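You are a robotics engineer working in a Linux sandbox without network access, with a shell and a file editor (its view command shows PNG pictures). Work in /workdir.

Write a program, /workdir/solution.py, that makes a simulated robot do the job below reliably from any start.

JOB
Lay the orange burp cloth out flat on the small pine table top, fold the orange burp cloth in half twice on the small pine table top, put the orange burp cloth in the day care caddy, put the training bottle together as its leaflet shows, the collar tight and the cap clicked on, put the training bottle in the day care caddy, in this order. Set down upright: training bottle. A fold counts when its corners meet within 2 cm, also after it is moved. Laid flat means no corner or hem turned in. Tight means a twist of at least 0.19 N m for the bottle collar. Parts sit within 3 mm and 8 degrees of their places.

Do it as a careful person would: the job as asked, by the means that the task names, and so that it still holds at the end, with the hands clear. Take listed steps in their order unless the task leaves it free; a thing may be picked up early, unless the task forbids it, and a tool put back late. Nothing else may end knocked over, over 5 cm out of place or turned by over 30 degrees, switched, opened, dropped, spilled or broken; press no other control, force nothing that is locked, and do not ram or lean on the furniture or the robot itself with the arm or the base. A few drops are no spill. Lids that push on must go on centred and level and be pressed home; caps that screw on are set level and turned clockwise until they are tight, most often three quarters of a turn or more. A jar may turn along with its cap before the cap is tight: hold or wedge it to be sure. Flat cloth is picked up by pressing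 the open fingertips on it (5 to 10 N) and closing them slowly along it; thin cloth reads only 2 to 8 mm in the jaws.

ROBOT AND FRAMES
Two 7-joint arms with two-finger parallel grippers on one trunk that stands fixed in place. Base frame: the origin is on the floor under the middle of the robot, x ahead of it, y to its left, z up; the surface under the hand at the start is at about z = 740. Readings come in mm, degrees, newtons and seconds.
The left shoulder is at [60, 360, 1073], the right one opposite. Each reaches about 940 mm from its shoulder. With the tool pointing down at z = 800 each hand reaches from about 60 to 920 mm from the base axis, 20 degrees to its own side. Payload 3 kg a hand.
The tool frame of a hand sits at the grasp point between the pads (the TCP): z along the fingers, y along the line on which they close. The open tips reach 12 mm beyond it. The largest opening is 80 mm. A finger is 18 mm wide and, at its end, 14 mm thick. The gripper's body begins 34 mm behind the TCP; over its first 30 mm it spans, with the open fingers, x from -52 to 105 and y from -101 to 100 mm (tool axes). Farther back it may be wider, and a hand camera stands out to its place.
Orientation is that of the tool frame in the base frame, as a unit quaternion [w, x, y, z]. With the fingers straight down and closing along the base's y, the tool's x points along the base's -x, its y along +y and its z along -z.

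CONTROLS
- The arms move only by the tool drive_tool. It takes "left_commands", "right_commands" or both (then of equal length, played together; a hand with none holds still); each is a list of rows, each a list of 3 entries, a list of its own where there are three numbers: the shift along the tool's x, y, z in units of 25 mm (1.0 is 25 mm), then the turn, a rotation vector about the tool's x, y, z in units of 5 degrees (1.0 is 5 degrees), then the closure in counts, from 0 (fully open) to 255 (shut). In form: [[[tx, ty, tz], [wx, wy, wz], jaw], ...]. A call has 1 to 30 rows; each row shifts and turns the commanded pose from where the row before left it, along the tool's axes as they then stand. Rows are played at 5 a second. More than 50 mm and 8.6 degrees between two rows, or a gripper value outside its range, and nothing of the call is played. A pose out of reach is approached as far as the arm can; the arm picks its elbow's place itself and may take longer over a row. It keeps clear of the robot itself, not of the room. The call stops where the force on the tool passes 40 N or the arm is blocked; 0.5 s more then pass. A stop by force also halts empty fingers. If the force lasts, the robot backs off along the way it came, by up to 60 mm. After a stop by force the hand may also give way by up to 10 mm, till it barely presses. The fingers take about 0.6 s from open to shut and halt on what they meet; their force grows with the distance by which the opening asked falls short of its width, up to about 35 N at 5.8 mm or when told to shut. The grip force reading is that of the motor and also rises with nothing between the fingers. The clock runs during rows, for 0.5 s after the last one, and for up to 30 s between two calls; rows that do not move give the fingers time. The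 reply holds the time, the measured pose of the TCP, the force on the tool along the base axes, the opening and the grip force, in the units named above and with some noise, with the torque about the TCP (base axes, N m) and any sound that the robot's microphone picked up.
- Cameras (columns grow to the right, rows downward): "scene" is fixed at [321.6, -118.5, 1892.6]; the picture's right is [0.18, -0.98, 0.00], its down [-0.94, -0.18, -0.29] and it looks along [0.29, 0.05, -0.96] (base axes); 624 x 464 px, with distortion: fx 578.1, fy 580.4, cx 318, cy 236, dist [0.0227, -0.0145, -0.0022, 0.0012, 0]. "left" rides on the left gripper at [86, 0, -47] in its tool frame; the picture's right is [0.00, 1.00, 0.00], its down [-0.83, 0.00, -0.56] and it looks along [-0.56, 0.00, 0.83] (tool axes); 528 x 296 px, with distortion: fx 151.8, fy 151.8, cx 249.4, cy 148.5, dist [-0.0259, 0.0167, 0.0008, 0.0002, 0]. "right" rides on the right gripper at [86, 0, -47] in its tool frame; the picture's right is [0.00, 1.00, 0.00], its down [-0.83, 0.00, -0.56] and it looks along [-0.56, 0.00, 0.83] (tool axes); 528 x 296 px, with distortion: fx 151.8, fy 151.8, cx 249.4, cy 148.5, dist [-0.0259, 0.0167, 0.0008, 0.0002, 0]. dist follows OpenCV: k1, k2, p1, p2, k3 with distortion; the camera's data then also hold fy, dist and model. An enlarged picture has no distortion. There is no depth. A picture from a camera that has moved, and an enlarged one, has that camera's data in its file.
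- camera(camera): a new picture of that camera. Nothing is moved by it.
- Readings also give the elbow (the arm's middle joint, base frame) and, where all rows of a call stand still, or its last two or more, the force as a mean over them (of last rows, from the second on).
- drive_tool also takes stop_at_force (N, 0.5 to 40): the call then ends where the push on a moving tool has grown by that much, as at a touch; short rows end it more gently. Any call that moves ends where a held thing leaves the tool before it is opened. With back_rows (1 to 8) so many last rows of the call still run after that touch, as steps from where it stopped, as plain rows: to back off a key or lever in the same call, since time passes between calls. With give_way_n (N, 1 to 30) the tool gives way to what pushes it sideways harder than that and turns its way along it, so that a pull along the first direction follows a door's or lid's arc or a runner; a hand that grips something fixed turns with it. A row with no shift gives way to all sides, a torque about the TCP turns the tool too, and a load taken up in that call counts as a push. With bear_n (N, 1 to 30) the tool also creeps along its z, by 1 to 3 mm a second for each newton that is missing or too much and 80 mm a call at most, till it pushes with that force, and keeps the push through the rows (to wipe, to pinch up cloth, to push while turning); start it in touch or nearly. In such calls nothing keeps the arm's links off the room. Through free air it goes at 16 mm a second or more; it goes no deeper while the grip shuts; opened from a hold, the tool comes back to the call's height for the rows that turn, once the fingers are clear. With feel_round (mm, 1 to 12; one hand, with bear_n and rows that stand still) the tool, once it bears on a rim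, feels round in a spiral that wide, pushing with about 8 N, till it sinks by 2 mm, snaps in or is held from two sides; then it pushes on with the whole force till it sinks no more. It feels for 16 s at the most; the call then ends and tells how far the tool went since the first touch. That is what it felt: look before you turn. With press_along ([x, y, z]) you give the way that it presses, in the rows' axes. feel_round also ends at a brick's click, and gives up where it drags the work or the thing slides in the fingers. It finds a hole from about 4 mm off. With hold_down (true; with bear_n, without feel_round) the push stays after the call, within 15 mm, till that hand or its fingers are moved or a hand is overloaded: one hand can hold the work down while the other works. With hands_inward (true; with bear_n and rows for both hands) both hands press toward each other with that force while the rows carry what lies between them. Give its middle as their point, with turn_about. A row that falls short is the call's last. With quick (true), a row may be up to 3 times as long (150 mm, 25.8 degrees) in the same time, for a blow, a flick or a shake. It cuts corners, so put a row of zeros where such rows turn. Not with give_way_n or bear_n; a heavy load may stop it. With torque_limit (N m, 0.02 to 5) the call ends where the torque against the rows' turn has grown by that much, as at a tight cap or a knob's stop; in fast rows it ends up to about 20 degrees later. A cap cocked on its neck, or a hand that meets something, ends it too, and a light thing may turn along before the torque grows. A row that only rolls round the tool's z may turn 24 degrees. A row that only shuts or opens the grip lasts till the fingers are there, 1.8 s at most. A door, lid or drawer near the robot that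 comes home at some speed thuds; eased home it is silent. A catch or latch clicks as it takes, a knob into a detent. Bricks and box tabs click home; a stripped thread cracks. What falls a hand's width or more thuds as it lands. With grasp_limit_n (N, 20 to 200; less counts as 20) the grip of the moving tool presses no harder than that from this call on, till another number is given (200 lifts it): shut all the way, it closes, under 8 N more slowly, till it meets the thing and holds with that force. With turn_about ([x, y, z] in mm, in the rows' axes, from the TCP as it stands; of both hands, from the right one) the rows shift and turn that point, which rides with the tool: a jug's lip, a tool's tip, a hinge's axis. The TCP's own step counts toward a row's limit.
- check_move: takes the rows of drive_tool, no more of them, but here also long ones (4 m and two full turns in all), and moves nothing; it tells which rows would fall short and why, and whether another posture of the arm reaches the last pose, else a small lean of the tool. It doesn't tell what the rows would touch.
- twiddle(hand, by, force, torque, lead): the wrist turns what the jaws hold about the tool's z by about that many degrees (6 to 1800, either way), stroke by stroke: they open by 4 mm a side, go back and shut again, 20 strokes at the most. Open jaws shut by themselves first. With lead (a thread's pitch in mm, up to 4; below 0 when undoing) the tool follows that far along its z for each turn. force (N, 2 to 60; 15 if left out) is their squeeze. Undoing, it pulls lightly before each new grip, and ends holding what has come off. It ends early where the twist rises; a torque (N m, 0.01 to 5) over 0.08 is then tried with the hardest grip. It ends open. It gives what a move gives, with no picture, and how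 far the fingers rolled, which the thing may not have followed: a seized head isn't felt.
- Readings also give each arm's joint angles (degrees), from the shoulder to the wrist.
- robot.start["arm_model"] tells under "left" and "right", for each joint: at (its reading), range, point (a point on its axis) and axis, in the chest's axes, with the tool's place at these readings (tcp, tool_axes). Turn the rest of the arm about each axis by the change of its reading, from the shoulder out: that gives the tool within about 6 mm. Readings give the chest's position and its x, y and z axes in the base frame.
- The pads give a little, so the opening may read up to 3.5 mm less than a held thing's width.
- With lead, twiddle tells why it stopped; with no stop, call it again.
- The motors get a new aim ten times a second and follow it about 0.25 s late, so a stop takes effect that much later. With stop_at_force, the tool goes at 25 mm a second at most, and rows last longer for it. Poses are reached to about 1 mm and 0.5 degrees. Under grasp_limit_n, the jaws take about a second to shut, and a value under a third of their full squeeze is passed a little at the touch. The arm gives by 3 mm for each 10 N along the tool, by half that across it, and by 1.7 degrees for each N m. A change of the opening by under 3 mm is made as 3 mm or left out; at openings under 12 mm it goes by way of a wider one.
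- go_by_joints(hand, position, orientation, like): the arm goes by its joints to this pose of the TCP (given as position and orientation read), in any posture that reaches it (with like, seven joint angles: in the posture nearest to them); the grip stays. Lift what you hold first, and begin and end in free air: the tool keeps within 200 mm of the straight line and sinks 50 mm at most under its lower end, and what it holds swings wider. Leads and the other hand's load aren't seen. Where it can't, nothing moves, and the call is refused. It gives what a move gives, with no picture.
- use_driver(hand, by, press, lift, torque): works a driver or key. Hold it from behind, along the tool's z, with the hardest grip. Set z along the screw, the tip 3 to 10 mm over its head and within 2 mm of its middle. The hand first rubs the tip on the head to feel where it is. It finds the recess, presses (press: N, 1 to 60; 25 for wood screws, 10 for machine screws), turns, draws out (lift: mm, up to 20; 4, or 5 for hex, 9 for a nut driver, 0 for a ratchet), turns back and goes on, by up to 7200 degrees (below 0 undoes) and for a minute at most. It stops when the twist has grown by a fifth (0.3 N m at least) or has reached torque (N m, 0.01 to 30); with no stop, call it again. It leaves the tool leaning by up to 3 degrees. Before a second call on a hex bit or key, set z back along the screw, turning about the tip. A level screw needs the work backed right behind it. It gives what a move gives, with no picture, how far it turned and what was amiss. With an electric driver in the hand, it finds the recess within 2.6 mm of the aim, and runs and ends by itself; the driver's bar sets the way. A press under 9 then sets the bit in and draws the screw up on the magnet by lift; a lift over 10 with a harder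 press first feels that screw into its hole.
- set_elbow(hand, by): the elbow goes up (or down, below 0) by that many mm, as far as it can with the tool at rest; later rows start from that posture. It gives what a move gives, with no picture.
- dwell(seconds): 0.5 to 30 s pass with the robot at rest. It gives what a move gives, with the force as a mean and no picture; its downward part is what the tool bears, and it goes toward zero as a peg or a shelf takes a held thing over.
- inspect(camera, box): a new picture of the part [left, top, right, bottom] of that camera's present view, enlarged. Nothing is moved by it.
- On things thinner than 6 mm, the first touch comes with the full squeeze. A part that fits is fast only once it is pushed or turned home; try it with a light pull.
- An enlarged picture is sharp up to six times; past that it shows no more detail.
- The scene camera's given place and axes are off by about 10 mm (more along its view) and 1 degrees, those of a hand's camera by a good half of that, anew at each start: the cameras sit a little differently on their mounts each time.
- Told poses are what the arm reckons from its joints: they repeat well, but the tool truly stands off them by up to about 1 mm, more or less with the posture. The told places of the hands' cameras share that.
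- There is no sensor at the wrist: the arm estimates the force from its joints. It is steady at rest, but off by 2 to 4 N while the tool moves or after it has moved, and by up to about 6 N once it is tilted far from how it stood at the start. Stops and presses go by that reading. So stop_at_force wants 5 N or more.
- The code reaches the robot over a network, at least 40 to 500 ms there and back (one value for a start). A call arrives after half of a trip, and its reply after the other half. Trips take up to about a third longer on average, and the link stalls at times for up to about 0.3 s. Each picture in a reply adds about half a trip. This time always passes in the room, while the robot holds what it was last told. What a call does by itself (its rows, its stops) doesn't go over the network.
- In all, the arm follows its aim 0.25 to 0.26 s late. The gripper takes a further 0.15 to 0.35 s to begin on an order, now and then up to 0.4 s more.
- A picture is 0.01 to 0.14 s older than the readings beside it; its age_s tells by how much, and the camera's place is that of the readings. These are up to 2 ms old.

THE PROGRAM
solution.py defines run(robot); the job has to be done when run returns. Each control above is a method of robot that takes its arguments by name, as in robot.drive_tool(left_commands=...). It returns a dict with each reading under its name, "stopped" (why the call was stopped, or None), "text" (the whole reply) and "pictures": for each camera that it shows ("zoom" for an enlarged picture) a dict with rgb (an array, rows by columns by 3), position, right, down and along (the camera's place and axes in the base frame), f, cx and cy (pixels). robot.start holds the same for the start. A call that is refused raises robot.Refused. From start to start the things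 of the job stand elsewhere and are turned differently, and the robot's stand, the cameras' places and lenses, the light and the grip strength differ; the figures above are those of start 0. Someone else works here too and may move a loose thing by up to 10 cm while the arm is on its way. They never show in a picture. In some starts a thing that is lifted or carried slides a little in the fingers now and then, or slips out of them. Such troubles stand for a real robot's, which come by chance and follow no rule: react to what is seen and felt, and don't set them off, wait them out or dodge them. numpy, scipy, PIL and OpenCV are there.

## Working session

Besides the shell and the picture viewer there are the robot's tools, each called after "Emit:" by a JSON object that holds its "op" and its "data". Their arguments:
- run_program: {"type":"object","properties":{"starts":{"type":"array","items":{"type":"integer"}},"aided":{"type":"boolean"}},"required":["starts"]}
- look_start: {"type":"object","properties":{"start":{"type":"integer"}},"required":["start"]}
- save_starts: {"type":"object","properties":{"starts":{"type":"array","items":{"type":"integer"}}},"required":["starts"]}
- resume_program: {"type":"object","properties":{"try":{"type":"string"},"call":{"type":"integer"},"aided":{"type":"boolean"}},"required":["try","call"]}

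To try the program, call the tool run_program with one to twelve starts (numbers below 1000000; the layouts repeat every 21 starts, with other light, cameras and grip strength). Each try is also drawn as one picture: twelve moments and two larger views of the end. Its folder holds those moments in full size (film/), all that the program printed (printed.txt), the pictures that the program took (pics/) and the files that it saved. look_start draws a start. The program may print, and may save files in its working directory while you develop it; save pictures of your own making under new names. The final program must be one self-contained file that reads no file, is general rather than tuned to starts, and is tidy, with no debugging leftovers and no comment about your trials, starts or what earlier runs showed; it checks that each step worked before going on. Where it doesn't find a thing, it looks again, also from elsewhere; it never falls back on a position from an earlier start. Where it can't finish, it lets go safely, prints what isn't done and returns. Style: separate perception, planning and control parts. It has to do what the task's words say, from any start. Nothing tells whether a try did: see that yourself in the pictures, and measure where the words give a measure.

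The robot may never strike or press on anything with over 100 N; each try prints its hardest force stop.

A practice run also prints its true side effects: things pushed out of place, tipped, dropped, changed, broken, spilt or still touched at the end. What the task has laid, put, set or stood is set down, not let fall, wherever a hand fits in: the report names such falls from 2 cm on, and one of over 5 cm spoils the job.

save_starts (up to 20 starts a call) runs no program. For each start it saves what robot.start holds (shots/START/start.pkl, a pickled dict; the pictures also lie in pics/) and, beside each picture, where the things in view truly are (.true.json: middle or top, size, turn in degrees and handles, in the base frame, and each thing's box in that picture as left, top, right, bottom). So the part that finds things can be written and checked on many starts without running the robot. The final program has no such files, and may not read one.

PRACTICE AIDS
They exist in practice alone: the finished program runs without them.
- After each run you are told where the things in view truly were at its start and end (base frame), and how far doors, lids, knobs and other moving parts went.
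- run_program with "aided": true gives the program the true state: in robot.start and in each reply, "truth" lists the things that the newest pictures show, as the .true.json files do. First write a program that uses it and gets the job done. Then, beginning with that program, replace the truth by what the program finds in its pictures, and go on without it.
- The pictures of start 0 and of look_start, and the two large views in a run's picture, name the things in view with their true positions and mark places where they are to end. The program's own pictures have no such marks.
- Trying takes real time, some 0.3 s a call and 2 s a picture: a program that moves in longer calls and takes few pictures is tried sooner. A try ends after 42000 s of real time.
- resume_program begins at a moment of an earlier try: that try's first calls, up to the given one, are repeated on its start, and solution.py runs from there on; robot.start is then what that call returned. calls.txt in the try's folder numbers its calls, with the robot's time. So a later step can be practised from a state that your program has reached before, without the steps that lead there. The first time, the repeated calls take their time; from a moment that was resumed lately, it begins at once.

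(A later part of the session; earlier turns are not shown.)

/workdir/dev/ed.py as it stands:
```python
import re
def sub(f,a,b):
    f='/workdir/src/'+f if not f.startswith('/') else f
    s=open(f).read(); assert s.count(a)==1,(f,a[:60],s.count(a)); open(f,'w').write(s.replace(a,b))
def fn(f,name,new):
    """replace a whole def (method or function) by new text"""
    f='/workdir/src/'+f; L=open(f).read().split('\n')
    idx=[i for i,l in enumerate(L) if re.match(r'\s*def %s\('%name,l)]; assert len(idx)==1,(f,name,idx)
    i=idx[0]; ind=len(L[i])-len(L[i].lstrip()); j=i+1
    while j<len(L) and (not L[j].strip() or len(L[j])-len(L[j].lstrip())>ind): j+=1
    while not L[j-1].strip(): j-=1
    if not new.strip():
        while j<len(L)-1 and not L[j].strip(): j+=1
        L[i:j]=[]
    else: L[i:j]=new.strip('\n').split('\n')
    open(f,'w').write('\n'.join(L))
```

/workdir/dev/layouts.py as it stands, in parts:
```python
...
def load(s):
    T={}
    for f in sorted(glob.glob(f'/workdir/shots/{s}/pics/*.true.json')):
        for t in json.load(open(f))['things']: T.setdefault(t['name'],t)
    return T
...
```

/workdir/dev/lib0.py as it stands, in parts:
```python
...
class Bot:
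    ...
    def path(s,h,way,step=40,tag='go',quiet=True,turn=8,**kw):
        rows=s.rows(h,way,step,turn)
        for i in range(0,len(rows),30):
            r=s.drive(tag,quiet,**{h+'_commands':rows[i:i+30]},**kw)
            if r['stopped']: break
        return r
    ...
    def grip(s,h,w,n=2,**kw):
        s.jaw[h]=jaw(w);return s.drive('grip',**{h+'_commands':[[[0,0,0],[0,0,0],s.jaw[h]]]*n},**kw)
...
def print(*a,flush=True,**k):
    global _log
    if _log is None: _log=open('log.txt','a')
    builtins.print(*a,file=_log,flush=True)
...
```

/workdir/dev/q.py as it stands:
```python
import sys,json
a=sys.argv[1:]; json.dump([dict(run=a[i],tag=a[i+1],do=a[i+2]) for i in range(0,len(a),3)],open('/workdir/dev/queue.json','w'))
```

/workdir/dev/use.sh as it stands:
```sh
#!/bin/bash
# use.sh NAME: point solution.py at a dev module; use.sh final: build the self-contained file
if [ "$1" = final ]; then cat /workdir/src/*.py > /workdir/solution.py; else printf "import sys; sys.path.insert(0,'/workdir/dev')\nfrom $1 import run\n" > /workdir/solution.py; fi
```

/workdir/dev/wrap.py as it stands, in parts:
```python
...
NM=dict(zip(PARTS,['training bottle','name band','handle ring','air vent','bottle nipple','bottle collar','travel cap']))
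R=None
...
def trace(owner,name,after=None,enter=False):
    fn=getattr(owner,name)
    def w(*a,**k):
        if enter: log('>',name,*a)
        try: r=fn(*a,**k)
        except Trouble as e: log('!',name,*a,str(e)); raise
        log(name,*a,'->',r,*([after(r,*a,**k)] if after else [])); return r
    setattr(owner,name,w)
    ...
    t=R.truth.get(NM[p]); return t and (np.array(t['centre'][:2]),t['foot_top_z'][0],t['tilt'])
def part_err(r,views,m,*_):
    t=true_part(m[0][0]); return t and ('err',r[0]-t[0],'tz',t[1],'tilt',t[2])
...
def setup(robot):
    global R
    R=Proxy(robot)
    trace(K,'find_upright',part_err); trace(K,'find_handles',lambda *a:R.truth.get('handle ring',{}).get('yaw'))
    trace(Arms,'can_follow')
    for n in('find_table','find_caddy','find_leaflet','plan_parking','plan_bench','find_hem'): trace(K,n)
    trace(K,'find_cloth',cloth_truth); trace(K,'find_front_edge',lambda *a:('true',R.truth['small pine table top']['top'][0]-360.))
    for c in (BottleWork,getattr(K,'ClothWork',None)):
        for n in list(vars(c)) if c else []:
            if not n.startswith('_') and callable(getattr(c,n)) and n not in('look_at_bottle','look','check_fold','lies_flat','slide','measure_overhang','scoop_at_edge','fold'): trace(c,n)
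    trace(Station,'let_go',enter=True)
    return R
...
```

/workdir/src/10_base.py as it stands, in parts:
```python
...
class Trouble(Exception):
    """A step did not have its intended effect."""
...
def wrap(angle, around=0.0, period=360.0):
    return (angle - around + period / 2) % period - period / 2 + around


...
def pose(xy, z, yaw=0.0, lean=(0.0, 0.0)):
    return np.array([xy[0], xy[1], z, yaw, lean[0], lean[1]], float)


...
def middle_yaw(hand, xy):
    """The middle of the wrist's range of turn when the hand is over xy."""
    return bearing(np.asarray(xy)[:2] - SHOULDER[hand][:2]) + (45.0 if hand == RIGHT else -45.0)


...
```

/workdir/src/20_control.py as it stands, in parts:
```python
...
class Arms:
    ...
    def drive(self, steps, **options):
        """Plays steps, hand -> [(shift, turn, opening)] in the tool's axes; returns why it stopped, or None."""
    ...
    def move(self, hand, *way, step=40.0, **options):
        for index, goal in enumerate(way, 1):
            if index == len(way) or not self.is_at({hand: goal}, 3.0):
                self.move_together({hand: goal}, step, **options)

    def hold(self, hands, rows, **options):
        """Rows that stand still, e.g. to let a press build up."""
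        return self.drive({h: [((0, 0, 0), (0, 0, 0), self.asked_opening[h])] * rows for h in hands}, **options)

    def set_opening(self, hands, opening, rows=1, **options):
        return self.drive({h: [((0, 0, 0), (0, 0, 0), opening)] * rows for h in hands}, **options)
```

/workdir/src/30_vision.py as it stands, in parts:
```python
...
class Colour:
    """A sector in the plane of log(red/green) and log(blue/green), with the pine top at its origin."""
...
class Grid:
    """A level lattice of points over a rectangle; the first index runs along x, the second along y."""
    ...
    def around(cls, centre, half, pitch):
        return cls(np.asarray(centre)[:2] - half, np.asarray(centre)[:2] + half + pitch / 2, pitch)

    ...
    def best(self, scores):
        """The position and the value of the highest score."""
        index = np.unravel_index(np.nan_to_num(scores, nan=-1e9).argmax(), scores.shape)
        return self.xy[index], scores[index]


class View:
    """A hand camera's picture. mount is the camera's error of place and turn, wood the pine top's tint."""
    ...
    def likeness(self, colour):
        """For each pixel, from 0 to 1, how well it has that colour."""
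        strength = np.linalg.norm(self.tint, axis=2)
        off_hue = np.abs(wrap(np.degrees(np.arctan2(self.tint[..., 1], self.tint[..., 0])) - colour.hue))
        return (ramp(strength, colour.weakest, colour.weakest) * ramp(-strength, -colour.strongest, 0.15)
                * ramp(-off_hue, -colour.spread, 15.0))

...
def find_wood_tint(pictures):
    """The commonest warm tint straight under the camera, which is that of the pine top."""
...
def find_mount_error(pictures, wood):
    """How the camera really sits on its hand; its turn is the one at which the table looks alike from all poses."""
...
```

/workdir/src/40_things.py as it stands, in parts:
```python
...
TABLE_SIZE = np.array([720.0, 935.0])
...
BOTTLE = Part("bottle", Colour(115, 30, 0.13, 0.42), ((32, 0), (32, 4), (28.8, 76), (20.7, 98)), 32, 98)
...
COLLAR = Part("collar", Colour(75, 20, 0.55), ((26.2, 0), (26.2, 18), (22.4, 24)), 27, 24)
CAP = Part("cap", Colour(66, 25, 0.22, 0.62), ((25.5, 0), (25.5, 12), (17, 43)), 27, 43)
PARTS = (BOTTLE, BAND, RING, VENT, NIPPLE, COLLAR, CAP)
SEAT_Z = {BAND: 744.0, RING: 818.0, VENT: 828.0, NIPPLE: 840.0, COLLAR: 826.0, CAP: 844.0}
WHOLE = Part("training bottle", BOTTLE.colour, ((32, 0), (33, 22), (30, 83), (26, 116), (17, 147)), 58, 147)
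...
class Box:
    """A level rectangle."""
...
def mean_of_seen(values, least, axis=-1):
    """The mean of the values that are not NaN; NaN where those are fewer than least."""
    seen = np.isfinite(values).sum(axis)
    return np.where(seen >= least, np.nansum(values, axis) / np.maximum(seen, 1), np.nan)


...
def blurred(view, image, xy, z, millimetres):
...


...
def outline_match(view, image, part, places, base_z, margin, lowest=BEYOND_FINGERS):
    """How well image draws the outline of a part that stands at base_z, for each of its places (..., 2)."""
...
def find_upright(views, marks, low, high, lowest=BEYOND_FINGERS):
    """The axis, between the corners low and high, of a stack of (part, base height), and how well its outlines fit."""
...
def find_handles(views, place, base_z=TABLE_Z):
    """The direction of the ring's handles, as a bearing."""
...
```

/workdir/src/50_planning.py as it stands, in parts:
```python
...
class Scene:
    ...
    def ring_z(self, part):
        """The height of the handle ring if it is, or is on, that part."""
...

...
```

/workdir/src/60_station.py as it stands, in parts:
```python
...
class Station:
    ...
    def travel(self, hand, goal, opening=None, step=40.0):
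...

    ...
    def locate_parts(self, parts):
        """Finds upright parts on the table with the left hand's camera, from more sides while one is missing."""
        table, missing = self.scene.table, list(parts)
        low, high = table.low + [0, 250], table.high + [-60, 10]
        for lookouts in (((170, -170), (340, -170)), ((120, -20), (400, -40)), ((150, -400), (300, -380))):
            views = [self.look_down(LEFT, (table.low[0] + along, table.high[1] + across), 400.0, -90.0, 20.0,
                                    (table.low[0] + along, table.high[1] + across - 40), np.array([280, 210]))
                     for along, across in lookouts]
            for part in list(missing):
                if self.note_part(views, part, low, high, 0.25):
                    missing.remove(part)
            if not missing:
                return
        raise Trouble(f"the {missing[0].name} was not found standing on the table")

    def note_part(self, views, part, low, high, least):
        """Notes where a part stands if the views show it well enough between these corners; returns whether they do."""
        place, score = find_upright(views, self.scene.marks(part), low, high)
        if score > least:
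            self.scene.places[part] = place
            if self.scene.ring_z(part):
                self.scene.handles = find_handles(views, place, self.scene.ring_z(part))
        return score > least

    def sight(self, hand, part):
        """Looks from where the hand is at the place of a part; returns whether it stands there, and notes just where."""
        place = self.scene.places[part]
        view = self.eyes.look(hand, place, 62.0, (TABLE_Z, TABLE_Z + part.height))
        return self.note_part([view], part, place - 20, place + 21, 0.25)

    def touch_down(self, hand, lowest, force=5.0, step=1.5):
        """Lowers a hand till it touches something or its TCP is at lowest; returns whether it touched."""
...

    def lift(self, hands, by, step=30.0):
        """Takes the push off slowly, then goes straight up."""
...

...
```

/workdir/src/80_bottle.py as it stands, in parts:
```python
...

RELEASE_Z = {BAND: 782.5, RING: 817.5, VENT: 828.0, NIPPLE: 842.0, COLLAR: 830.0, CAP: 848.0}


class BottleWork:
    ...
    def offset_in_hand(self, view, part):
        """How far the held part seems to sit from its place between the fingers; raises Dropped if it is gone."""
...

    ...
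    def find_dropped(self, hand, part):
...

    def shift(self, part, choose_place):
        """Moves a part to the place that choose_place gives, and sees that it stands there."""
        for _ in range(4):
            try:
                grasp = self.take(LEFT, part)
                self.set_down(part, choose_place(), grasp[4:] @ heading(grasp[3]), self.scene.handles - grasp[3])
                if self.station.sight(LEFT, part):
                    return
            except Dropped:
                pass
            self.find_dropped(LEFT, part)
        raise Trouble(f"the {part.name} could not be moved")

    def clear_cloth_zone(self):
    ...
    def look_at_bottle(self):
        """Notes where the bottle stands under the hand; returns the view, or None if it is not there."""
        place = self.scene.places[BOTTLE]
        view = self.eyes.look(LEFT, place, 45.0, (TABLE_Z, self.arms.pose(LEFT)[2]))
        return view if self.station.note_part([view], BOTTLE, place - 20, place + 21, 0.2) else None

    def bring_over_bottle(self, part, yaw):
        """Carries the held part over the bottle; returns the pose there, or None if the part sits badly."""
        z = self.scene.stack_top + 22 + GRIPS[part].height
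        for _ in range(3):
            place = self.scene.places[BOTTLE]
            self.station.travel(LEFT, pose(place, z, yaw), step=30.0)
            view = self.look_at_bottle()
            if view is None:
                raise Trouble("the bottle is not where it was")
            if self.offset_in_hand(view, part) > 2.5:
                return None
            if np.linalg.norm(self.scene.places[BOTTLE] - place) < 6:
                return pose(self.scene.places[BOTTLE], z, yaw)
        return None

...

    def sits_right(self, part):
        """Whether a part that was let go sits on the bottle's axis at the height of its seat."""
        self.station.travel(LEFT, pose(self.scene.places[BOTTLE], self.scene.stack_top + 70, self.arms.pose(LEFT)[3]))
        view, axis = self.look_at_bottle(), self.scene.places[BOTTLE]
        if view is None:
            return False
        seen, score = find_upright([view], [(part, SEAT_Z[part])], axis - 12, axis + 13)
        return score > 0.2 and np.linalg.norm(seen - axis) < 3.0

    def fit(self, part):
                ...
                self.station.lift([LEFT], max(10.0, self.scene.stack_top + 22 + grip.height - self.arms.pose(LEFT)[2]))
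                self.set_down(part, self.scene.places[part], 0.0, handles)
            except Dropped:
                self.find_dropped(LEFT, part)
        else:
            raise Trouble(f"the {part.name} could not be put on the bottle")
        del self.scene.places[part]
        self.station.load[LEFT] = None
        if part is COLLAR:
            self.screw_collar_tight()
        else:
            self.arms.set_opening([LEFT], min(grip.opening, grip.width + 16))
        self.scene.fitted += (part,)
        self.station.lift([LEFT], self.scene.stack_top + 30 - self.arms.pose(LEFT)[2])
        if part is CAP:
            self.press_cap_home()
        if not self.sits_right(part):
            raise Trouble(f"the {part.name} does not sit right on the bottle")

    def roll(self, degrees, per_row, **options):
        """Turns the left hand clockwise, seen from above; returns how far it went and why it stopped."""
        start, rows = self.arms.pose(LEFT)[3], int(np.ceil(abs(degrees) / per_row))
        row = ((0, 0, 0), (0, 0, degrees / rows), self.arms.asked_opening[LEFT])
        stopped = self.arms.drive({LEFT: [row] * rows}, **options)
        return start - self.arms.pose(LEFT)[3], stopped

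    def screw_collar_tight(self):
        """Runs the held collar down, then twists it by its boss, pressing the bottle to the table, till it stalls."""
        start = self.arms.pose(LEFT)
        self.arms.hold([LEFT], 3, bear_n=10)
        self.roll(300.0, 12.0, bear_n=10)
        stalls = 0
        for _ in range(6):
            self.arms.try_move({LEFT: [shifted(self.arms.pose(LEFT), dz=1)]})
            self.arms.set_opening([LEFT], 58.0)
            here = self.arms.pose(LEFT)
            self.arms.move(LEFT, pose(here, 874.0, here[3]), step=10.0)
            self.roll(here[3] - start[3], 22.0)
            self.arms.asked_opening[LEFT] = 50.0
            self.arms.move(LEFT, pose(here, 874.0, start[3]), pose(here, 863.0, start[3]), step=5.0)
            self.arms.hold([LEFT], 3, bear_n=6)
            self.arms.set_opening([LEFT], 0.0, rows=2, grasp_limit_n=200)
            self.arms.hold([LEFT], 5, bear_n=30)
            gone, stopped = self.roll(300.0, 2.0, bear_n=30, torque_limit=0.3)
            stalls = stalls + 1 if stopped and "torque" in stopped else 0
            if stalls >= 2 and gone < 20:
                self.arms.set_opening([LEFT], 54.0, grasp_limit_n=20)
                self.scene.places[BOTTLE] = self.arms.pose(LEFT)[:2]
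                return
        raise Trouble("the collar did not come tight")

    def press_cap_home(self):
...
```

```bash
cd /workdir && python - <<'E'
import sys; sys.path.insert(0,'/workdir/dev')
from ed import *
sub('40_things.py',"Colour(66, 25, 0.22, 0.62)","Colour(66, 25, 0.22, 0.82)")
fn('80_bottle.py','roll','''
    def roll(self, degrees, per_row, **options):
        """Turns the left hand clockwise, seen from above; returns why it stopped, or None."""
        rows = int(np.ceil(degrees / per_row))
        return self.arms.drive({LEFT: [((0, 0, 0), (0, 0, degrees / rows), 0.0)] * rows}, **options)
''')
fn('80_bottle.py','screw_collar_tight','''
    def screw_collar_tight(self):
        """Twists the collar by its boss under a 30 N press till the bottle turns along, which takes about 0.35 N m."""
        yaw = middle_yaw(LEFT, self.scene.places[BOTTLE]) + 75.0
        self.look_from_above(yaw)
        for _ in range(8):
            place, handles = self.scene.places[BOTTLE], self.scene.handles
            self.arms.asked_opening[LEFT] = 50.0
            self.arms.move(LEFT, pose(place, 884.0, yaw), step=20.0, tolerance=1.5)
            self.station.touch_down(LEFT, TIGHT_Z + 7, force=7.0, step=5.0)
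            self.arms.hold([LEFT], 3, bear_n=6)
            self.arms.set_opening([LEFT], 0.0, rows=2, grasp_limit_n=200)
            self.arms.hold([LEFT], 5, bear_n=30)
            stopped = self.roll(140.0, 5.0, bear_n=30, torque_limit=1.0)
            pressed, z = self.arms.readings["left_force"][2] > 24 and not stopped, self.arms.pose(LEFT)[2]
            self.arms.hold([LEFT], 3, bear_n=4)
            self.arms.set_opening([LEFT], 54.0)
            self.station.lift([LEFT], 40.0)
            self.look_from_above(yaw)
            if pressed and wrap(handles - self.scene.handles, 70.0, 180.0) > 25:
                if z > TIGHT_Z + 2.6:
                    raise Trouble("the collar has jammed on its thread")
                return
        raise Trouble("the collar did not come tight")
''')
fn('80_bottle.py','sits_right','''
    def look_from_above(self, yaw):
        """Looks at the bottle with the empty hand over it, and for it if it has been moved."""
        for _ in range(3):
            self.station.travel(LEFT, pose(self.scene.places[BOTTLE], self.scene.stack_top + 70, yaw))
            view = self.look_at_bottle()
            if view is not None:
                return view
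            self.station.locate_parts([BOTTLE])
        raise Trouble("the bottle was not found")

    def sits_right(self, part):
        """Whether a part that was let go sits on the bottle's axis at the height of its seat."""
        view = self.look_from_above(middle_yaw(LEFT, self.scene.places[BOTTLE]))
        axis = self.scene.places[BOTTLE]
        seen, score = find_upright([view], [(part, SEAT_Z[part])], axis - 12, axis + 13)
        return score > 0.2 and np.linalg.norm(seen - axis) < 3.0
''')
sub('80_bottle.py','''        if part is COLLAR:
            self.screw_collar_tight()
        else:
            self.arms.set_opening([LEFT], min(grip.opening, grip.width + 16))
        self.scene.fitted += (part,)
        self.station.lift([LEFT], self.scene.stack_top + 30 - self.arms.pose(LEFT)[2])
        if part is CAP:
''','''        if part is COLLAR:
            self.arms.hold([LEFT], 3, bear_n=10)
            self.roll(300.0, 12.0, bear_n=10)
            self.arms.hold([LEFT], 2, bear_n=3)
        self.arms.set_opening([LEFT], grip.width + (7 if part is COLLAR else 16))
        self.scene.fitted += (part,)
        self.station.lift([LEFT], self.scene.stack_top + 30 - self.arms.pose(LEFT)[2])
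        if part is COLLAR:
            self.screw_collar_tight()
        if part is CAP:
''')
sub('80_bottle.py',"CAP: 848.0}\n","CAP: 848.0}\nTIGHT_Z = 855.7\n")
sub('80_bottle.py',"(TABLE_Z, self.arms.pose(LEFT)[2]))","(TABLE_Z, self.arms.pose(LEFT)[2] + 10))")
sub('40_things.py',"COLLAR: 826.0, CAP","COLLAR: 825.5, CAP")
sub('/workdir/dev/wrap.py',"trace(K,'find_handles',lambda *a:R.truth.get('handle ring',{}).get('yaw'))","trace(K,'find_handles',lambda *a:(R.truth.get('handle ring',{}).get('yaw'),R.truth.get('bottle collar',{}).get('foot_top_z')))")
E
cat > /tmp/t5.py <<'E'
import sys; sys.path.insert(0,'/workdir/dev')
from wrap import *
print([p.name for p in PARTS])
for f in sorted(glob.glob('/workdir/data/1*.pkl')):
    d=pickle.load(open(f,'rb')); T=d['truth']
    cal=[d['pics'][f'cal{i}left'] for i in range(4)]; wood=find_wood_tint(cal); m=find_mount_error(cal,wood); line=os.path.basename(f)[:3]
    vs=[View(d['pics'][k],m,wood) for k in('partsz0','partsz1')]
    tb=Box(np.array(T['small pine table top']['top'][:2]),TABLE_SIZE); g=Grid(tb.low+[0,250],tb.high+[-60,10],4.)
    for p in PARTS:
        if NM[p] not in T: line+='     -      '; continue
        t=np.array(T[NM[p]]['centre'][:2]); S=[outline_match(v,blurred(v,v.likeness(p.colour),g.xy.mean((0,1)),740.,2.4),p,g.xy,740.,4.) for v in vs]; S=mean_of_seen(np.array(S),1,axis=0)
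        far=np.linalg.norm(g.xy-t,axis=2)>40; w,_=g.best(np.where(far,S,-1))
        line+='  %.2f/%.2f%s'%(find_upright(vs,[(p,740.)],t-8,t+9)[1],find_upright(vs,[(p,740.)],w-4,w+5)[1],'L' if w[0]>tb.centre[0]+70 and abs(w[1]-tb.centre[1])<270 else ' ')
    print(line)
E
python /tmp/t5.py; python dev/q.py 095_start0 nipple "[b.fit(p) for p in (COLLAR,CAP)]; st.scene.places[WHOLE]=st.scene.places.pop(BOTTLE); keep(st,'assembled'); b.pack(); st.rest(LEFT,RIGHT)"
```

```text
['bottle', 'name band', 'handle ring', 'air vent', 'nipple', 'collar', 'cap']
102  0.61/0.15L  0.71/0.08   0.77/0.20   0.62/0.02   0.64/0.11   0.61/0.13L  0.69/0.18 
105  0.68/0.18L  0.75/0.07   0.68/0.16   0.60/0.04L  0.50/0.24L  0.65/0.11L  0.69/0.29 
106  0.65/0.20L  0.69/0.07   0.70/0.19   0.44/0.02   0.56/0.09   0.47/0.08   0.61/0.42 
107  0.72/0.31L  0.70/0.07   0.70/0.28   0.64/0.02   0.65/0.10   0.65/0.09   0.73/0.26 
108  0.52/0.25L  0.66/0.08   0.64/0.13   0.45/0.01   0.58/0.04   0.53/0.08   0.60/0.25 
109  0.79/0.24L  0.71/0.08   0.64/0.16   0.65/0.06L  0.61/0.21L  0.69/0.11   0.69/0.16L
110  0.64/0.20L  0.66/0.09L  0.69/0.18   0.53/0.03L  0.52/0.08   0.74/0.17L  0.63/0.17L
114  0.70/0.21L  0.76/0.06   0.71/0.19   0.66/0.01   0.31/0.08L  0.63/0.10   0.75/0.27 
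116  0.12/0.18L  0.67/0.10   0.66/0.14   0.49/0.01   0.46/0.10   0.52/0.08   0.59/0.32 
118  0.67/0.20   0.67/0.09   0.68/0.21   0.63/0.03L  0.59/0.08   0.56/0.17L  0.59/0.39 
119  0.80/0.17   0.69/0.06   0.70/0.18   0.51/0.01   0.57/0.09L  0.68/0.09   0.70/0.21 
121  0.66/0.26L  0.75/0.11L  0.71/0.18   0.55/0.01   0.59/0.12   0.59/0.06   0.70/0.31 
122  0.61/0.21L  0.70/0.06   0.73/0.22   0.60/0.01   0.71/0.07L  0.64/0.10   0.67/0.25 
125  0.65/0.18L  0.70/0.10   0.72/0.20   0.63/0.01   0.41/0.12   0.67/0.13   0.73/0.25 
134  0.80/0.28L  0.76/0.06   0.71/0.18   0.65/0.01   0.54/0.08L  0.57/0.09   0.68/0.28 
```

Emit:
{"op": "resume_program", "data": {"try": "095_start0", "call": 388, "aided": true}}

```text
start 0: the program ran to its end; ended at 849 s after 113 calls; force stops 0; side effects: none; picture: runs/098_start0/film.png
truly, at the start (base frame, mm): orange burp cloth middle [529.0, -68.0, 751.0], its own corners [[441.0, -174.0, 741.0], [679.0, -225.0, 745.0], [620.0, 39.0, 741.0], [379.0, 89.0, 742.0]], 60% lying open; small pine table top top [710.0, -82.0, 740.0], turned 90.0 degrees; day caddy top [570.0, -395.0, 744.0], turned -90.0 degrees; training bottle middle [588.0, 118.0, 789.0], turned 34.0 degrees; name band middle [740.0, 122.0, 749.0], turned 53.0 degrees; handle ring middle [458.0, 172.0, 757.0], turned 69.0 degrees; air vent middle [418.0, 339.0, 751.0], turned -42.0 degrees; bottle nipple middle [567.0, 296.0, 758.0], turned 58.0 degrees; bottle collar middle [659.0, 233.0, 752.0], turned 110.0 degrees; travel cap middle [829.0, 279.0, 761.0], turned -152.0 degrees; day care caddy middle [570.0, -395.0, 770.0], turned -90.0 degrees; lemon bar middle [500.0, 483.0, 754.0], turned -89.0 degrees; chocolate chip blondie middle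 [610.0, 483.0, 754.0], turned -93.0 degrees; small baking sheet middle [555.0, 520.0, 746.0], turned -90.0 degrees
truly, at the end (base frame, mm): orange burp cloth middle [584.0, -396.0, 747.0], its own corners [[495.0, -330.0, 746.0], [494.0, -331.0, 745.0], [492.0, -343.0, 748.0], [487.0, -339.0, 747.0]], 27% lying open; small pine table top top [710.0, -82.0, 740.0], turned 90.0 degrees; day caddy top [570.0, -395.0, 744.0], turned -90.0 degrees; training bottle middle [444.0, -398.0, 793.0], turned -60.0 degrees; name band middle [444.0, -398.0, 758.0], turned -97.0 degrees; handle ring middle [444.0, -398.0, 839.0], turned -4.0 degrees; air vent middle [445.0, -399.0, 843.0], turned -135.0 degrees; bottle collar middle [444.0, -398.0, 842.0], turned -17.0 degrees; travel cap middle [444.0, -398.0, 869.0], turned 155.0 degrees; lemon bar middle [500.0, 483.0, 754.0], turned -89.0 degrees; day care caddy middle [570.0, -395.0, 770.0], turned -90.0 degrees; fudge brownie middle [500.0, 558.0, 754.0], turned -87.0 degrees; small baking sheet middle [555.0, 520.0, 746.0], turned -90.0 degrees; chocolate chip blondie middle [610.0, 483.0, 754.0], turned -93.0 degrees; raspberry bar middle [610.0, 558.0, 754.0], turned -91.0 degrees
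```

```bash
cd /workdir && cat > dev/bl.sh <<'E'
#!/bin/bash
# bl.sh RUN [from] [exclude]: compact bottle log
for d in /workdir/runs/$1*; do echo "== $(basename $d)"; sed -n "/${2:-.}/,\$p" $d/steps.log | grep -Ev "KEEP|${3:-zzzz}" | sed -E 's/(find_upright .*\)) \[[^]]*\] \[[^]]*\] (2.00 )?->/\1 ->/; s/find_upright/U/; s/find_handles \[[^]]*\]/H/; s/\.00//g; s/  +/ /g; s/find_cloth \[[^]]*\] (\[[^]]*\]|450) (750 )?-> /C /' | cut -c1-${W:-150}; done
E
chmod +x dev/bl.sh; dev/bl.sh 098
```

```text
== 098_start0
4 U ((collar 740)) -> ([658.5 232.7] 0.80) (err [-0.5 -0.3] tz 740 tilt 0)
4 hover_over left collar (0) -> [658.5 232.7 762. -87. 0. -0. ]
8 take left collar (0) -> [658.5 232.7 762. -87. 0. -0. ]
12 U ((name band 744) (handle ring 818)) -> ([464.4 -1.1] 0.43) (err [0.4 0.9] tz 745 tilt 0)
12 H 818 -> 94 (93 (899 923))
12 U ((collar 899.20)) -> ([463.5 -0.9] 0.48) (err [-0.5 0.1] tz 899 tilt 0)
12 offset_in_hand collar -> 0.25
12 bring_over_bottle collar 63.25 -> [464.4 -1.1 921. 63.2 0. 0. ]
15 lower_onto_bottle collar [464.4 -1.1 921. 63.2 0. 0. ] -> True
17 roll 300 12 -> None
25 U ((name band 744) (handle ring 818)) -> ([465.2 -0.8] 0.36) (err [0.2 0.2] tz 745 tilt 0)
25 H 818 -> 92 (91 (827 852))
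25 look_from_above -11.76 ->
31 roll 140 5 -> None
39 U ((name band 744) (handle ring 818)) -> ([466.2 -2.1] 0.35) (err [ 0.2 -0.1] tz 745 tilt 0)
39 H 818 -> 90 (91 (826 851))
39 look_from_above -11.76 ->
45 roll 140 5 -> None
53 U ((name band 744) (handle ring 818)) -> ([465.4 -2.6] 0.36) (err [0.4 0.4] tz 745 tilt 0)
53 H 818 -> 54 (52 (825 850))
53 look_from_above -11.76 ->
53 screw_collar_tight -> None
56 U ((name band 744) (handle ring 818)) -> ([464.7 -2.6] 0.37) (err [-0.3 0.4] tz 745 tilt 0)
56 H 818 -> 52 (52 (825 850))
56 look_from_above -86.80 ->
56 U ((collar 825.50)) -> ([464.7 -2.6] 0.71) (err [-0.3 0.4] tz 825 tilt 0)
56 sits_right collar -> True
56 fit collar -> None
59 U ((cap 740)) -> ([828.7 278.2] 0.67) (err [-0.3 -0.8] tz 740 tilt 0)
59 hover_over left cap (0) -> [828.7 278.2 768. -91. -0. -0. ]
63 take left cap (0) -> [828.7 278.2 768. -91. -0. -0. ]
67 U ((name band 744) (handle ring 818)) -> ([464.7 -2.6] 0.37) (err [-0.3 0.4] tz 745 tilt 0)
67 H 818 -> 52 (52 (825 850))
67 U ((cap 899)) -> ([463.7 -1.6] 0.35) (err [-0.3 0.4] tz 898 tilt 0)
67 offset_in_hand cap -> 1.35
67 bring_over_bottle cap -86.86 -> [464.7 -2.6 927. -86.9 0. 0. ]
70 lower_onto_bottle cap [464.7 -2.6 927. -86.9 0. 0. ] -> True
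81 press_cap_home -> None
84 U ((name band 744) (handle ring 818)) -> ([465.7 -3.8] 0.37) (err [-0.3 0.2] tz 745 tilt 0)
84 H 818 -> 52 (52 (825 850))
84 look_from_above -86.86 ->
84 U ((cap 844)) -> ([465.4 -2.8] 0.58) (err [-0.6 1.2] tz 844 tilt 0)
84 sits_right cap -> True
84 fit cap -> None
90 find_caddy Box[708.9 -83.8][720. 935.]0.0 -> Box[ 566.7 -396.8][340. 210.]0.2
93 C 0.261 Box[ 582.8 -397. ][191.8 147.9]2.3 [[491,-471],[678,-465],[676,-323],[497,-331]] TRUE [[495,-330,746],[494,-331,745],[492,-343,748],[487,-3
96 U ((name band 744) (handle ring 818)) -> ([465.7 -3.1] 0.36) (err [-0.3 0.9] tz 745 tilt 0)
96 H 818 -> 52 (52 (825 850))
96 hover_over right training bottle (0) -> [465.7 -3.1 864. 56.3 0. 0. ]
100 take right training bottle (0) -> [465.7 -3.1 864. 56.3 0. 0. ]
110 U ((name band 744) (handle ring 818)) -> ([ 445.5 -397.2] 0.25) (err [1.5 0.8] tz 749 tilt 0)
110 H 818 -> 176 (-4 (829 854))
110 pack -> None
```

```bash
cd /workdir && python - <<'E'
import sys; sys.path.insert(0,'/workdir/dev')
from ed import *
fn('40_things.py','find_upright','''
def find_upright(views, marks, low, high, lowest=BEYOND_FINGERS, taken=()):
    """The axis of a stack of (part, base height) between low and high, away from taken places, and how well it fits."""
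    layers = [(view, view.likeness(part.colour), part, z) for view in views for part, z in marks]
    grid = Grid(low, high, 4.0)
    for margin in (4.0, 1.5):
        middle = grid.xy.mean((0, 1))
        scores = [outline_match(view, blurred(view, image, middle, z, 0.6 * margin), part, grid.xy, z, margin, lowest)
                  for view, image, part, z in layers]
        scores = mean_of_seen(np.array(scores), (len(layers) + 1) // 2, axis=0)
        for place in taken:
            scores[np.linalg.norm(grid.xy - place, axis=2) < 18] = np.nan
        place, score = grid.best(scores)
        grid = Grid.around(place, 5.0, 0.25)
    return place, np.nan_to_num(score)
''')
fn('60_station.py','note_part','''
    def note_part(self, views, part, low, high, least):
        """Notes where a part stands if the views show it well enough between these corners; returns whether they do."""
        scene, marks = self.scene, self.scene.marks(part)
        taken = [scene.places[COLLAR]] if part is CAP and COLLAR in scene.places else []
        place, score = find_upright(views, marks, low, high, taken=taken)
        if score < (least if marks[0][0] is part else 0.6 * least):
            return False
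        scene.places[part] = place
        if scene.ring_z(part):
            scene.handles = find_handles(views, place, scene.ring_z(part))
        return True
''')
sub('60_station.py',"self.note_part(views, part, low, high, 0.25)","self.note_part(views, part, low, high, 0.35)")
sub('60_station.py',"place - 20, place + 21, 0.25)","place - 20, place + 21, 0.3)")
sub('80_bottle.py',"place - 20, place + 21, 0.2) else None","place - 20, place + 21, 0.3) else None")
sub('80_bottle.py','''            if view is None:
                raise Trouble("the bottle is not where it was")
            if self.offset_in_hand(view, part) > 2.5:
                return None''','''            if view is None or self.offset_in_hand(view, part) > 2.5:
                return None''')
sub('80_bottle.py','returns the pose there, or None if the part sits badly."""','returns the pose there, or None if either of them has moved."""')
sub('80_bottle.py','''            except Dropped:
                self.find_dropped(LEFT, part)
        else:
            raise Trouble(f"the {part.name} could not be put on the bottle")''','''            except Dropped:
                self.find_dropped(LEFT, part)
            self.look_from_above(middle_yaw(LEFT, self.scene.places[BOTTLE]))
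        else:
            raise Trouble(f"the {part.name} could not be put on the bottle")''')
sub('/workdir/dev/wrap.py',"def part_err(r,views,m,*_):","def part_err(r,views,m,*_,**k):")
E
dev/use.sh final; python -c "import solution"
```

```text
(no output)
```

Emit:
{"op": "run_program", "data": {"starts": [201,202]}}

```text
start 201: the program ran to its end; ended at 936 s after 609 calls; force stops 0; side effects: none; picture: runs/099_start201/film.png
truly, at the start (base frame, mm): orange burp cloth middle [585.0, -121.0, 751.0], its own corners [[493.0, -222.0, 741.0], [731.0, -282.0, 746.0], [679.0, -16.0, 741.0], [439.0, 41.0, 742.0]], 61% lying open; small pine table top top [710.0, -132.0, 740.0], turned 90.0 degrees; day caddy top [570.0, -445.0, 744.0], turned -90.0 degrees; training bottle middle [559.0, 125.0, 789.0], turned -122.0 degrees; name band middle [785.0, 65.0, 749.0], turned -173.0 degrees; handle ring middle [436.0, 135.0, 757.0], turned 164.0 degrees; air vent middle [631.0, 283.0, 751.0], turned -68.0 degrees; bottle nipple middle [504.0, 237.0, 758.0], turned 50.0 degrees; bottle collar middle [869.0, 213.0, 752.0], turned -157.0 degrees; travel cap middle [679.0, 85.0, 761.0], turned 44.0 degrees; lemon bar middle [500.0, 433.0, 754.0], turned -89.0 degrees; chocolate chip blondie middle [610.0, 433.0, 754.0], turned -93.0 degrees; small baking sheet middle [555.0, 470.0, 746.0], turned -90.0 degrees; day care caddy middle [570.0, -445.0, 770.0], turned -90.0 degrees; fudge brownie middle [500.0, 508.0, 754.0], turned -87.0 degrees; raspberry bar middle [610.0, 508.0, 754.0], turned -91.0 degrees
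truly, at the end (base frame, mm): orange burp cloth middle [581.0, -448.0, 746.0], its own corners [[493.0, -379.0, 745.0], [491.0, -380.0, 745.0], [496.0, -387.0, 748.0], [492.0, -383.0, 747.0]], 26% lying open; small pine table top top [710.0, -132.0, 740.0], turned 90.0 degrees; day caddy top [570.0, -445.0, 744.0], turned -90.0 degrees; training bottle middle [445.0, -447.0, 793.0], turned 131.0 degrees; name band middle [445.0, -447.0, 758.0], turned 23.0 degrees; handle ring middle [445.0, -447.0, 839.0], turned -7.0 degrees; bottle collar middle [445.0, -447.0, 842.0], turned 36.0 degrees; travel cap middle [445.0, -447.0, 869.0], turned -21.0 degrees; lemon bar middle [500.0, 433.0, 754.0], turned -89.0 degrees; fudge brownie middle [500.0, 508.0, 754.0], turned -87.0 degrees; day care caddy middle [570.0, -445.0, 770.0], turned -90.0 degrees; small baking sheet middle [555.0, 470.0, 746.0], turned -90.0 degrees; chocolate chip blondie middle [610.0, 433.0, 754.0], turned -93.0 degrees; raspberry bar middle [610.0, 508.0, 754.0], turned -91.0 degrees
truly, parts that move: brown pizza box inner wall turns from 90 (shut) to 0 (open) degrees: -0 at the start, -0 to -0 on the way, -0 at the end; brown pizza box right front ear turns from 90 (shut) to 0 (open) degrees: -0 at the start, -0 to -0 on the way, -0 at the end; brown pizza box wall top turns from 90 (shut) to 0 (open) degrees: -0 at the start, -0 to -0 on the way, -0 at the end; brown pizza box front wall turns from 90 (shut) to 0 (open) degrees: -0 at the start, -0 to -0 on the way, -0 at the end
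The job is done.

start 202: the program ran to its end; ended at 61 s after 45 calls; force stops 0; side effects: none; picture: runs/099_start202/film.png
truly, at the start (base frame, mm): orange burp cloth middle [556.0, -44.0, 751.0], its own corners [[452.0, -134.0, 744.0], [684.0, -219.0, 746.0], [661.0, 51.0, 741.0], [428.0, 133.0, 742.0]], 60% lying open; small pine table top top [710.0, -33.0, 740.0], turned 90.0 degrees; day caddy top [570.0, -345.0, 744.0], turned -90.0 degrees; training bottle middle [569.0, 264.0, 789.0], turned -131.0 degrees; name band middle [652.0, 155.0, 749.0], turned -127.0 degrees; handle ring middle [458.0, 305.0, 757.0], turned -78.0 degrees; air vent middle [766.0, 267.0, 751.0], turned -74.0 degrees; bottle nipple middle [493.0, 175.0, 758.0], turned -95.0 degrees; bottle collar middle [600.0, 368.0, 752.0], turned 12.0 degrees; travel cap middle [763.0, 344.0, 761.0], turned -23.0 degrees; day care caddy middle [570.0, -345.0, 770.0], turned -90.0 degrees; chocolate chip blondie middle [610.0, 532.0, 754.0], turned -93.0 degrees; lemon bar middle [500.0, 532.0, 754.0], turned -89.0 degrees; small baking sheet middle [555.0, 570.0, 746.0], turned -90.0 degrees; raspberry bar middle [610.0, 608.0, 754.0], turned -91.0 degrees; fudge brownie middle [500.0, 608.0, 754.0], turned -87.0 degrees
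truly, at the end (base frame, mm): orange burp cloth middle [556.0, -44.0, 751.0], its own corners [[452.0, -134.0, 744.0], [684.0, -219.0, 746.0], [661.0, 51.0, 741.0], [428.0, 133.0, 742.0]], 60% lying open; small pine table top top [710.0, -33.0, 740.0], turned 90.0 degrees; day caddy top [570.0, -345.0, 744.0], turned -90.0 degrees; training bottle middle [568.0, 263.0, 789.0], turned -131.0 degrees; name band middle [652.0, 155.0, 749.0], turned -127.0 degrees; handle ring middle [458.0, 305.0, 757.0], turned -78.0 degrees; air vent middle [766.0, 267.0, 751.0], turned -74.0 degrees; bottle nipple middle [493.0, 175.0, 758.0], turned -95.0 degrees; bottle collar middle [600.0, 368.0, 752.0], turned 12.0 degrees; travel cap middle [763.0, 344.0, 761.0], turned -23.0 degrees; day care caddy middle [570.0, -345.0, 770.0], turned -90.0 degrees; lemon bar middle [500.0, 532.0, 754.0], turned -89.0 degrees; fudge brownie middle [500.0, 608.0, 754.0], turned -87.0 degrees; chocolate chip blondie middle [610.0, 532.0, 754.0], turned -93.0 degrees; small baking sheet middle [555.0, 570.0, 746.0], turned -90.0 degrees
Stopped: there is no room to set the bottle aside.
Not done: lay the cloth out flat; fold the cloth in half twice; put the cloth in the caddy; put the bottle together; put the bottle in the caddy.
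```

View /workdir/runs/099_start201/film.png

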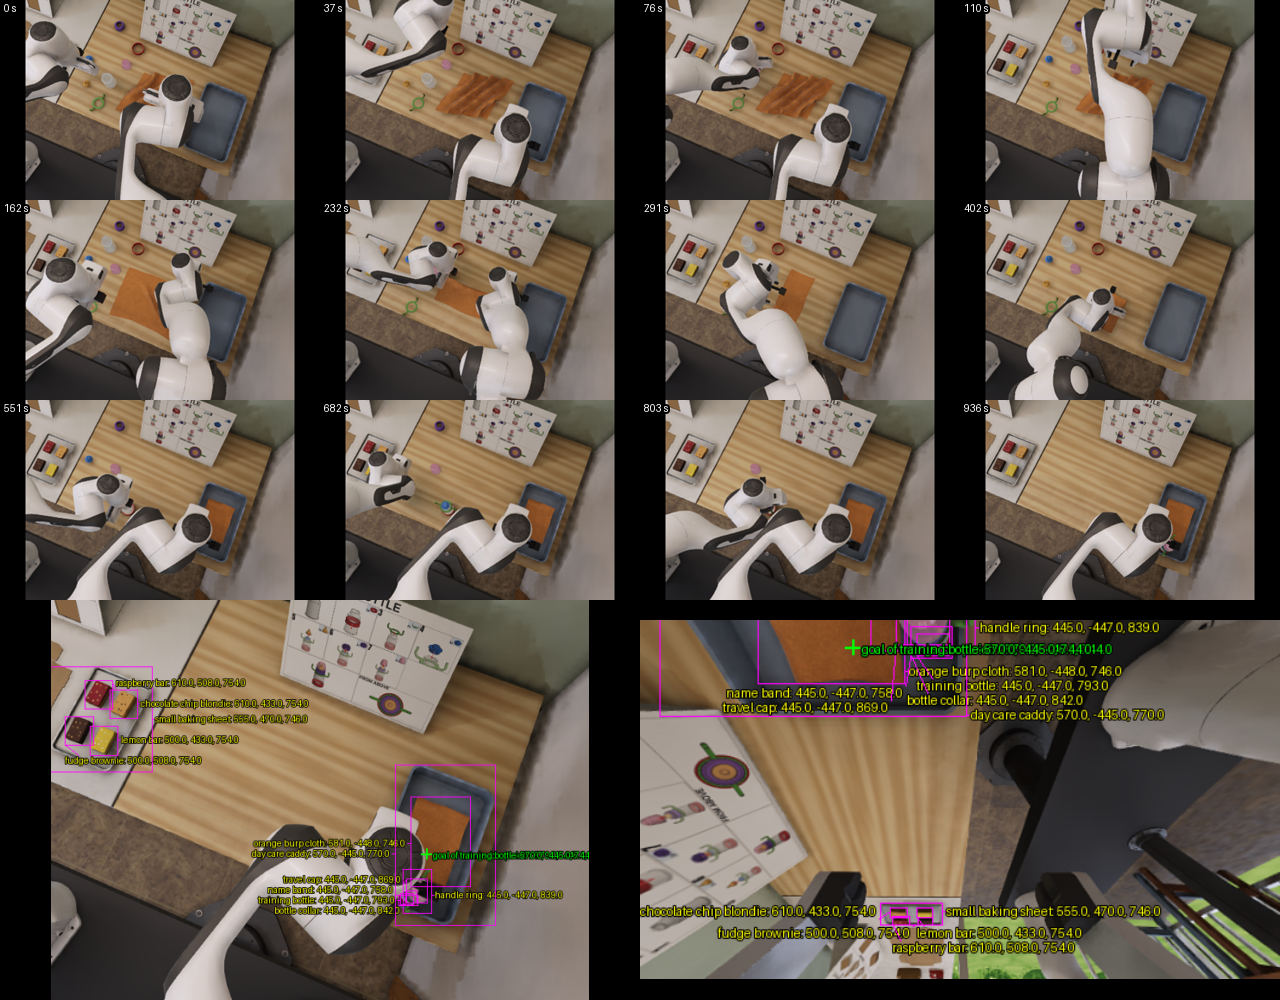

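```bash
cd /workdir; cat dev/layouts.py | cut -c1-200; ls shots | tr '\n' ' '
```

```text
import json,glob,numpy as np
def load(s):
    T={}
    for f in sorted(glob.glob(f'/workdir/shots/{s}/pics/*.true.json')):
        for t in json.load(open(f))['things']: T.setdefault(t['name'],t)
    return T
if __name__=='__main__':
  for s in range(21):
    T=load(s); c=np.array(T['small pine table top']['top'][:2])
    cl=np.array(T['orange burp cloth']['own_corners'])[:,:2]
    P=' '.join(f"{n.split()[-1][:4]}({T[n]['centre'][0]-c[0]:.0f},{T[n]['centre'][1]-c[1]:.0f})" for n in ['training bottle','name band','handle ring','air vent','bottle nipple','bottle collar','trave
    print(s,c.astype(int),'c0',(cl[0]-c).astype(int),'c2',(cl[2]-c).astype(int),'r0=%d'%np.hypot(*(cl[0]+[17,22]-[60,-360])),P, T.get('bottle leaflet',{}).get('yaw'))
0 1 10 11 12 13 14 15 16 17 18 19 2 20 21 22 23 3 4 5 6 7 8 9 
```

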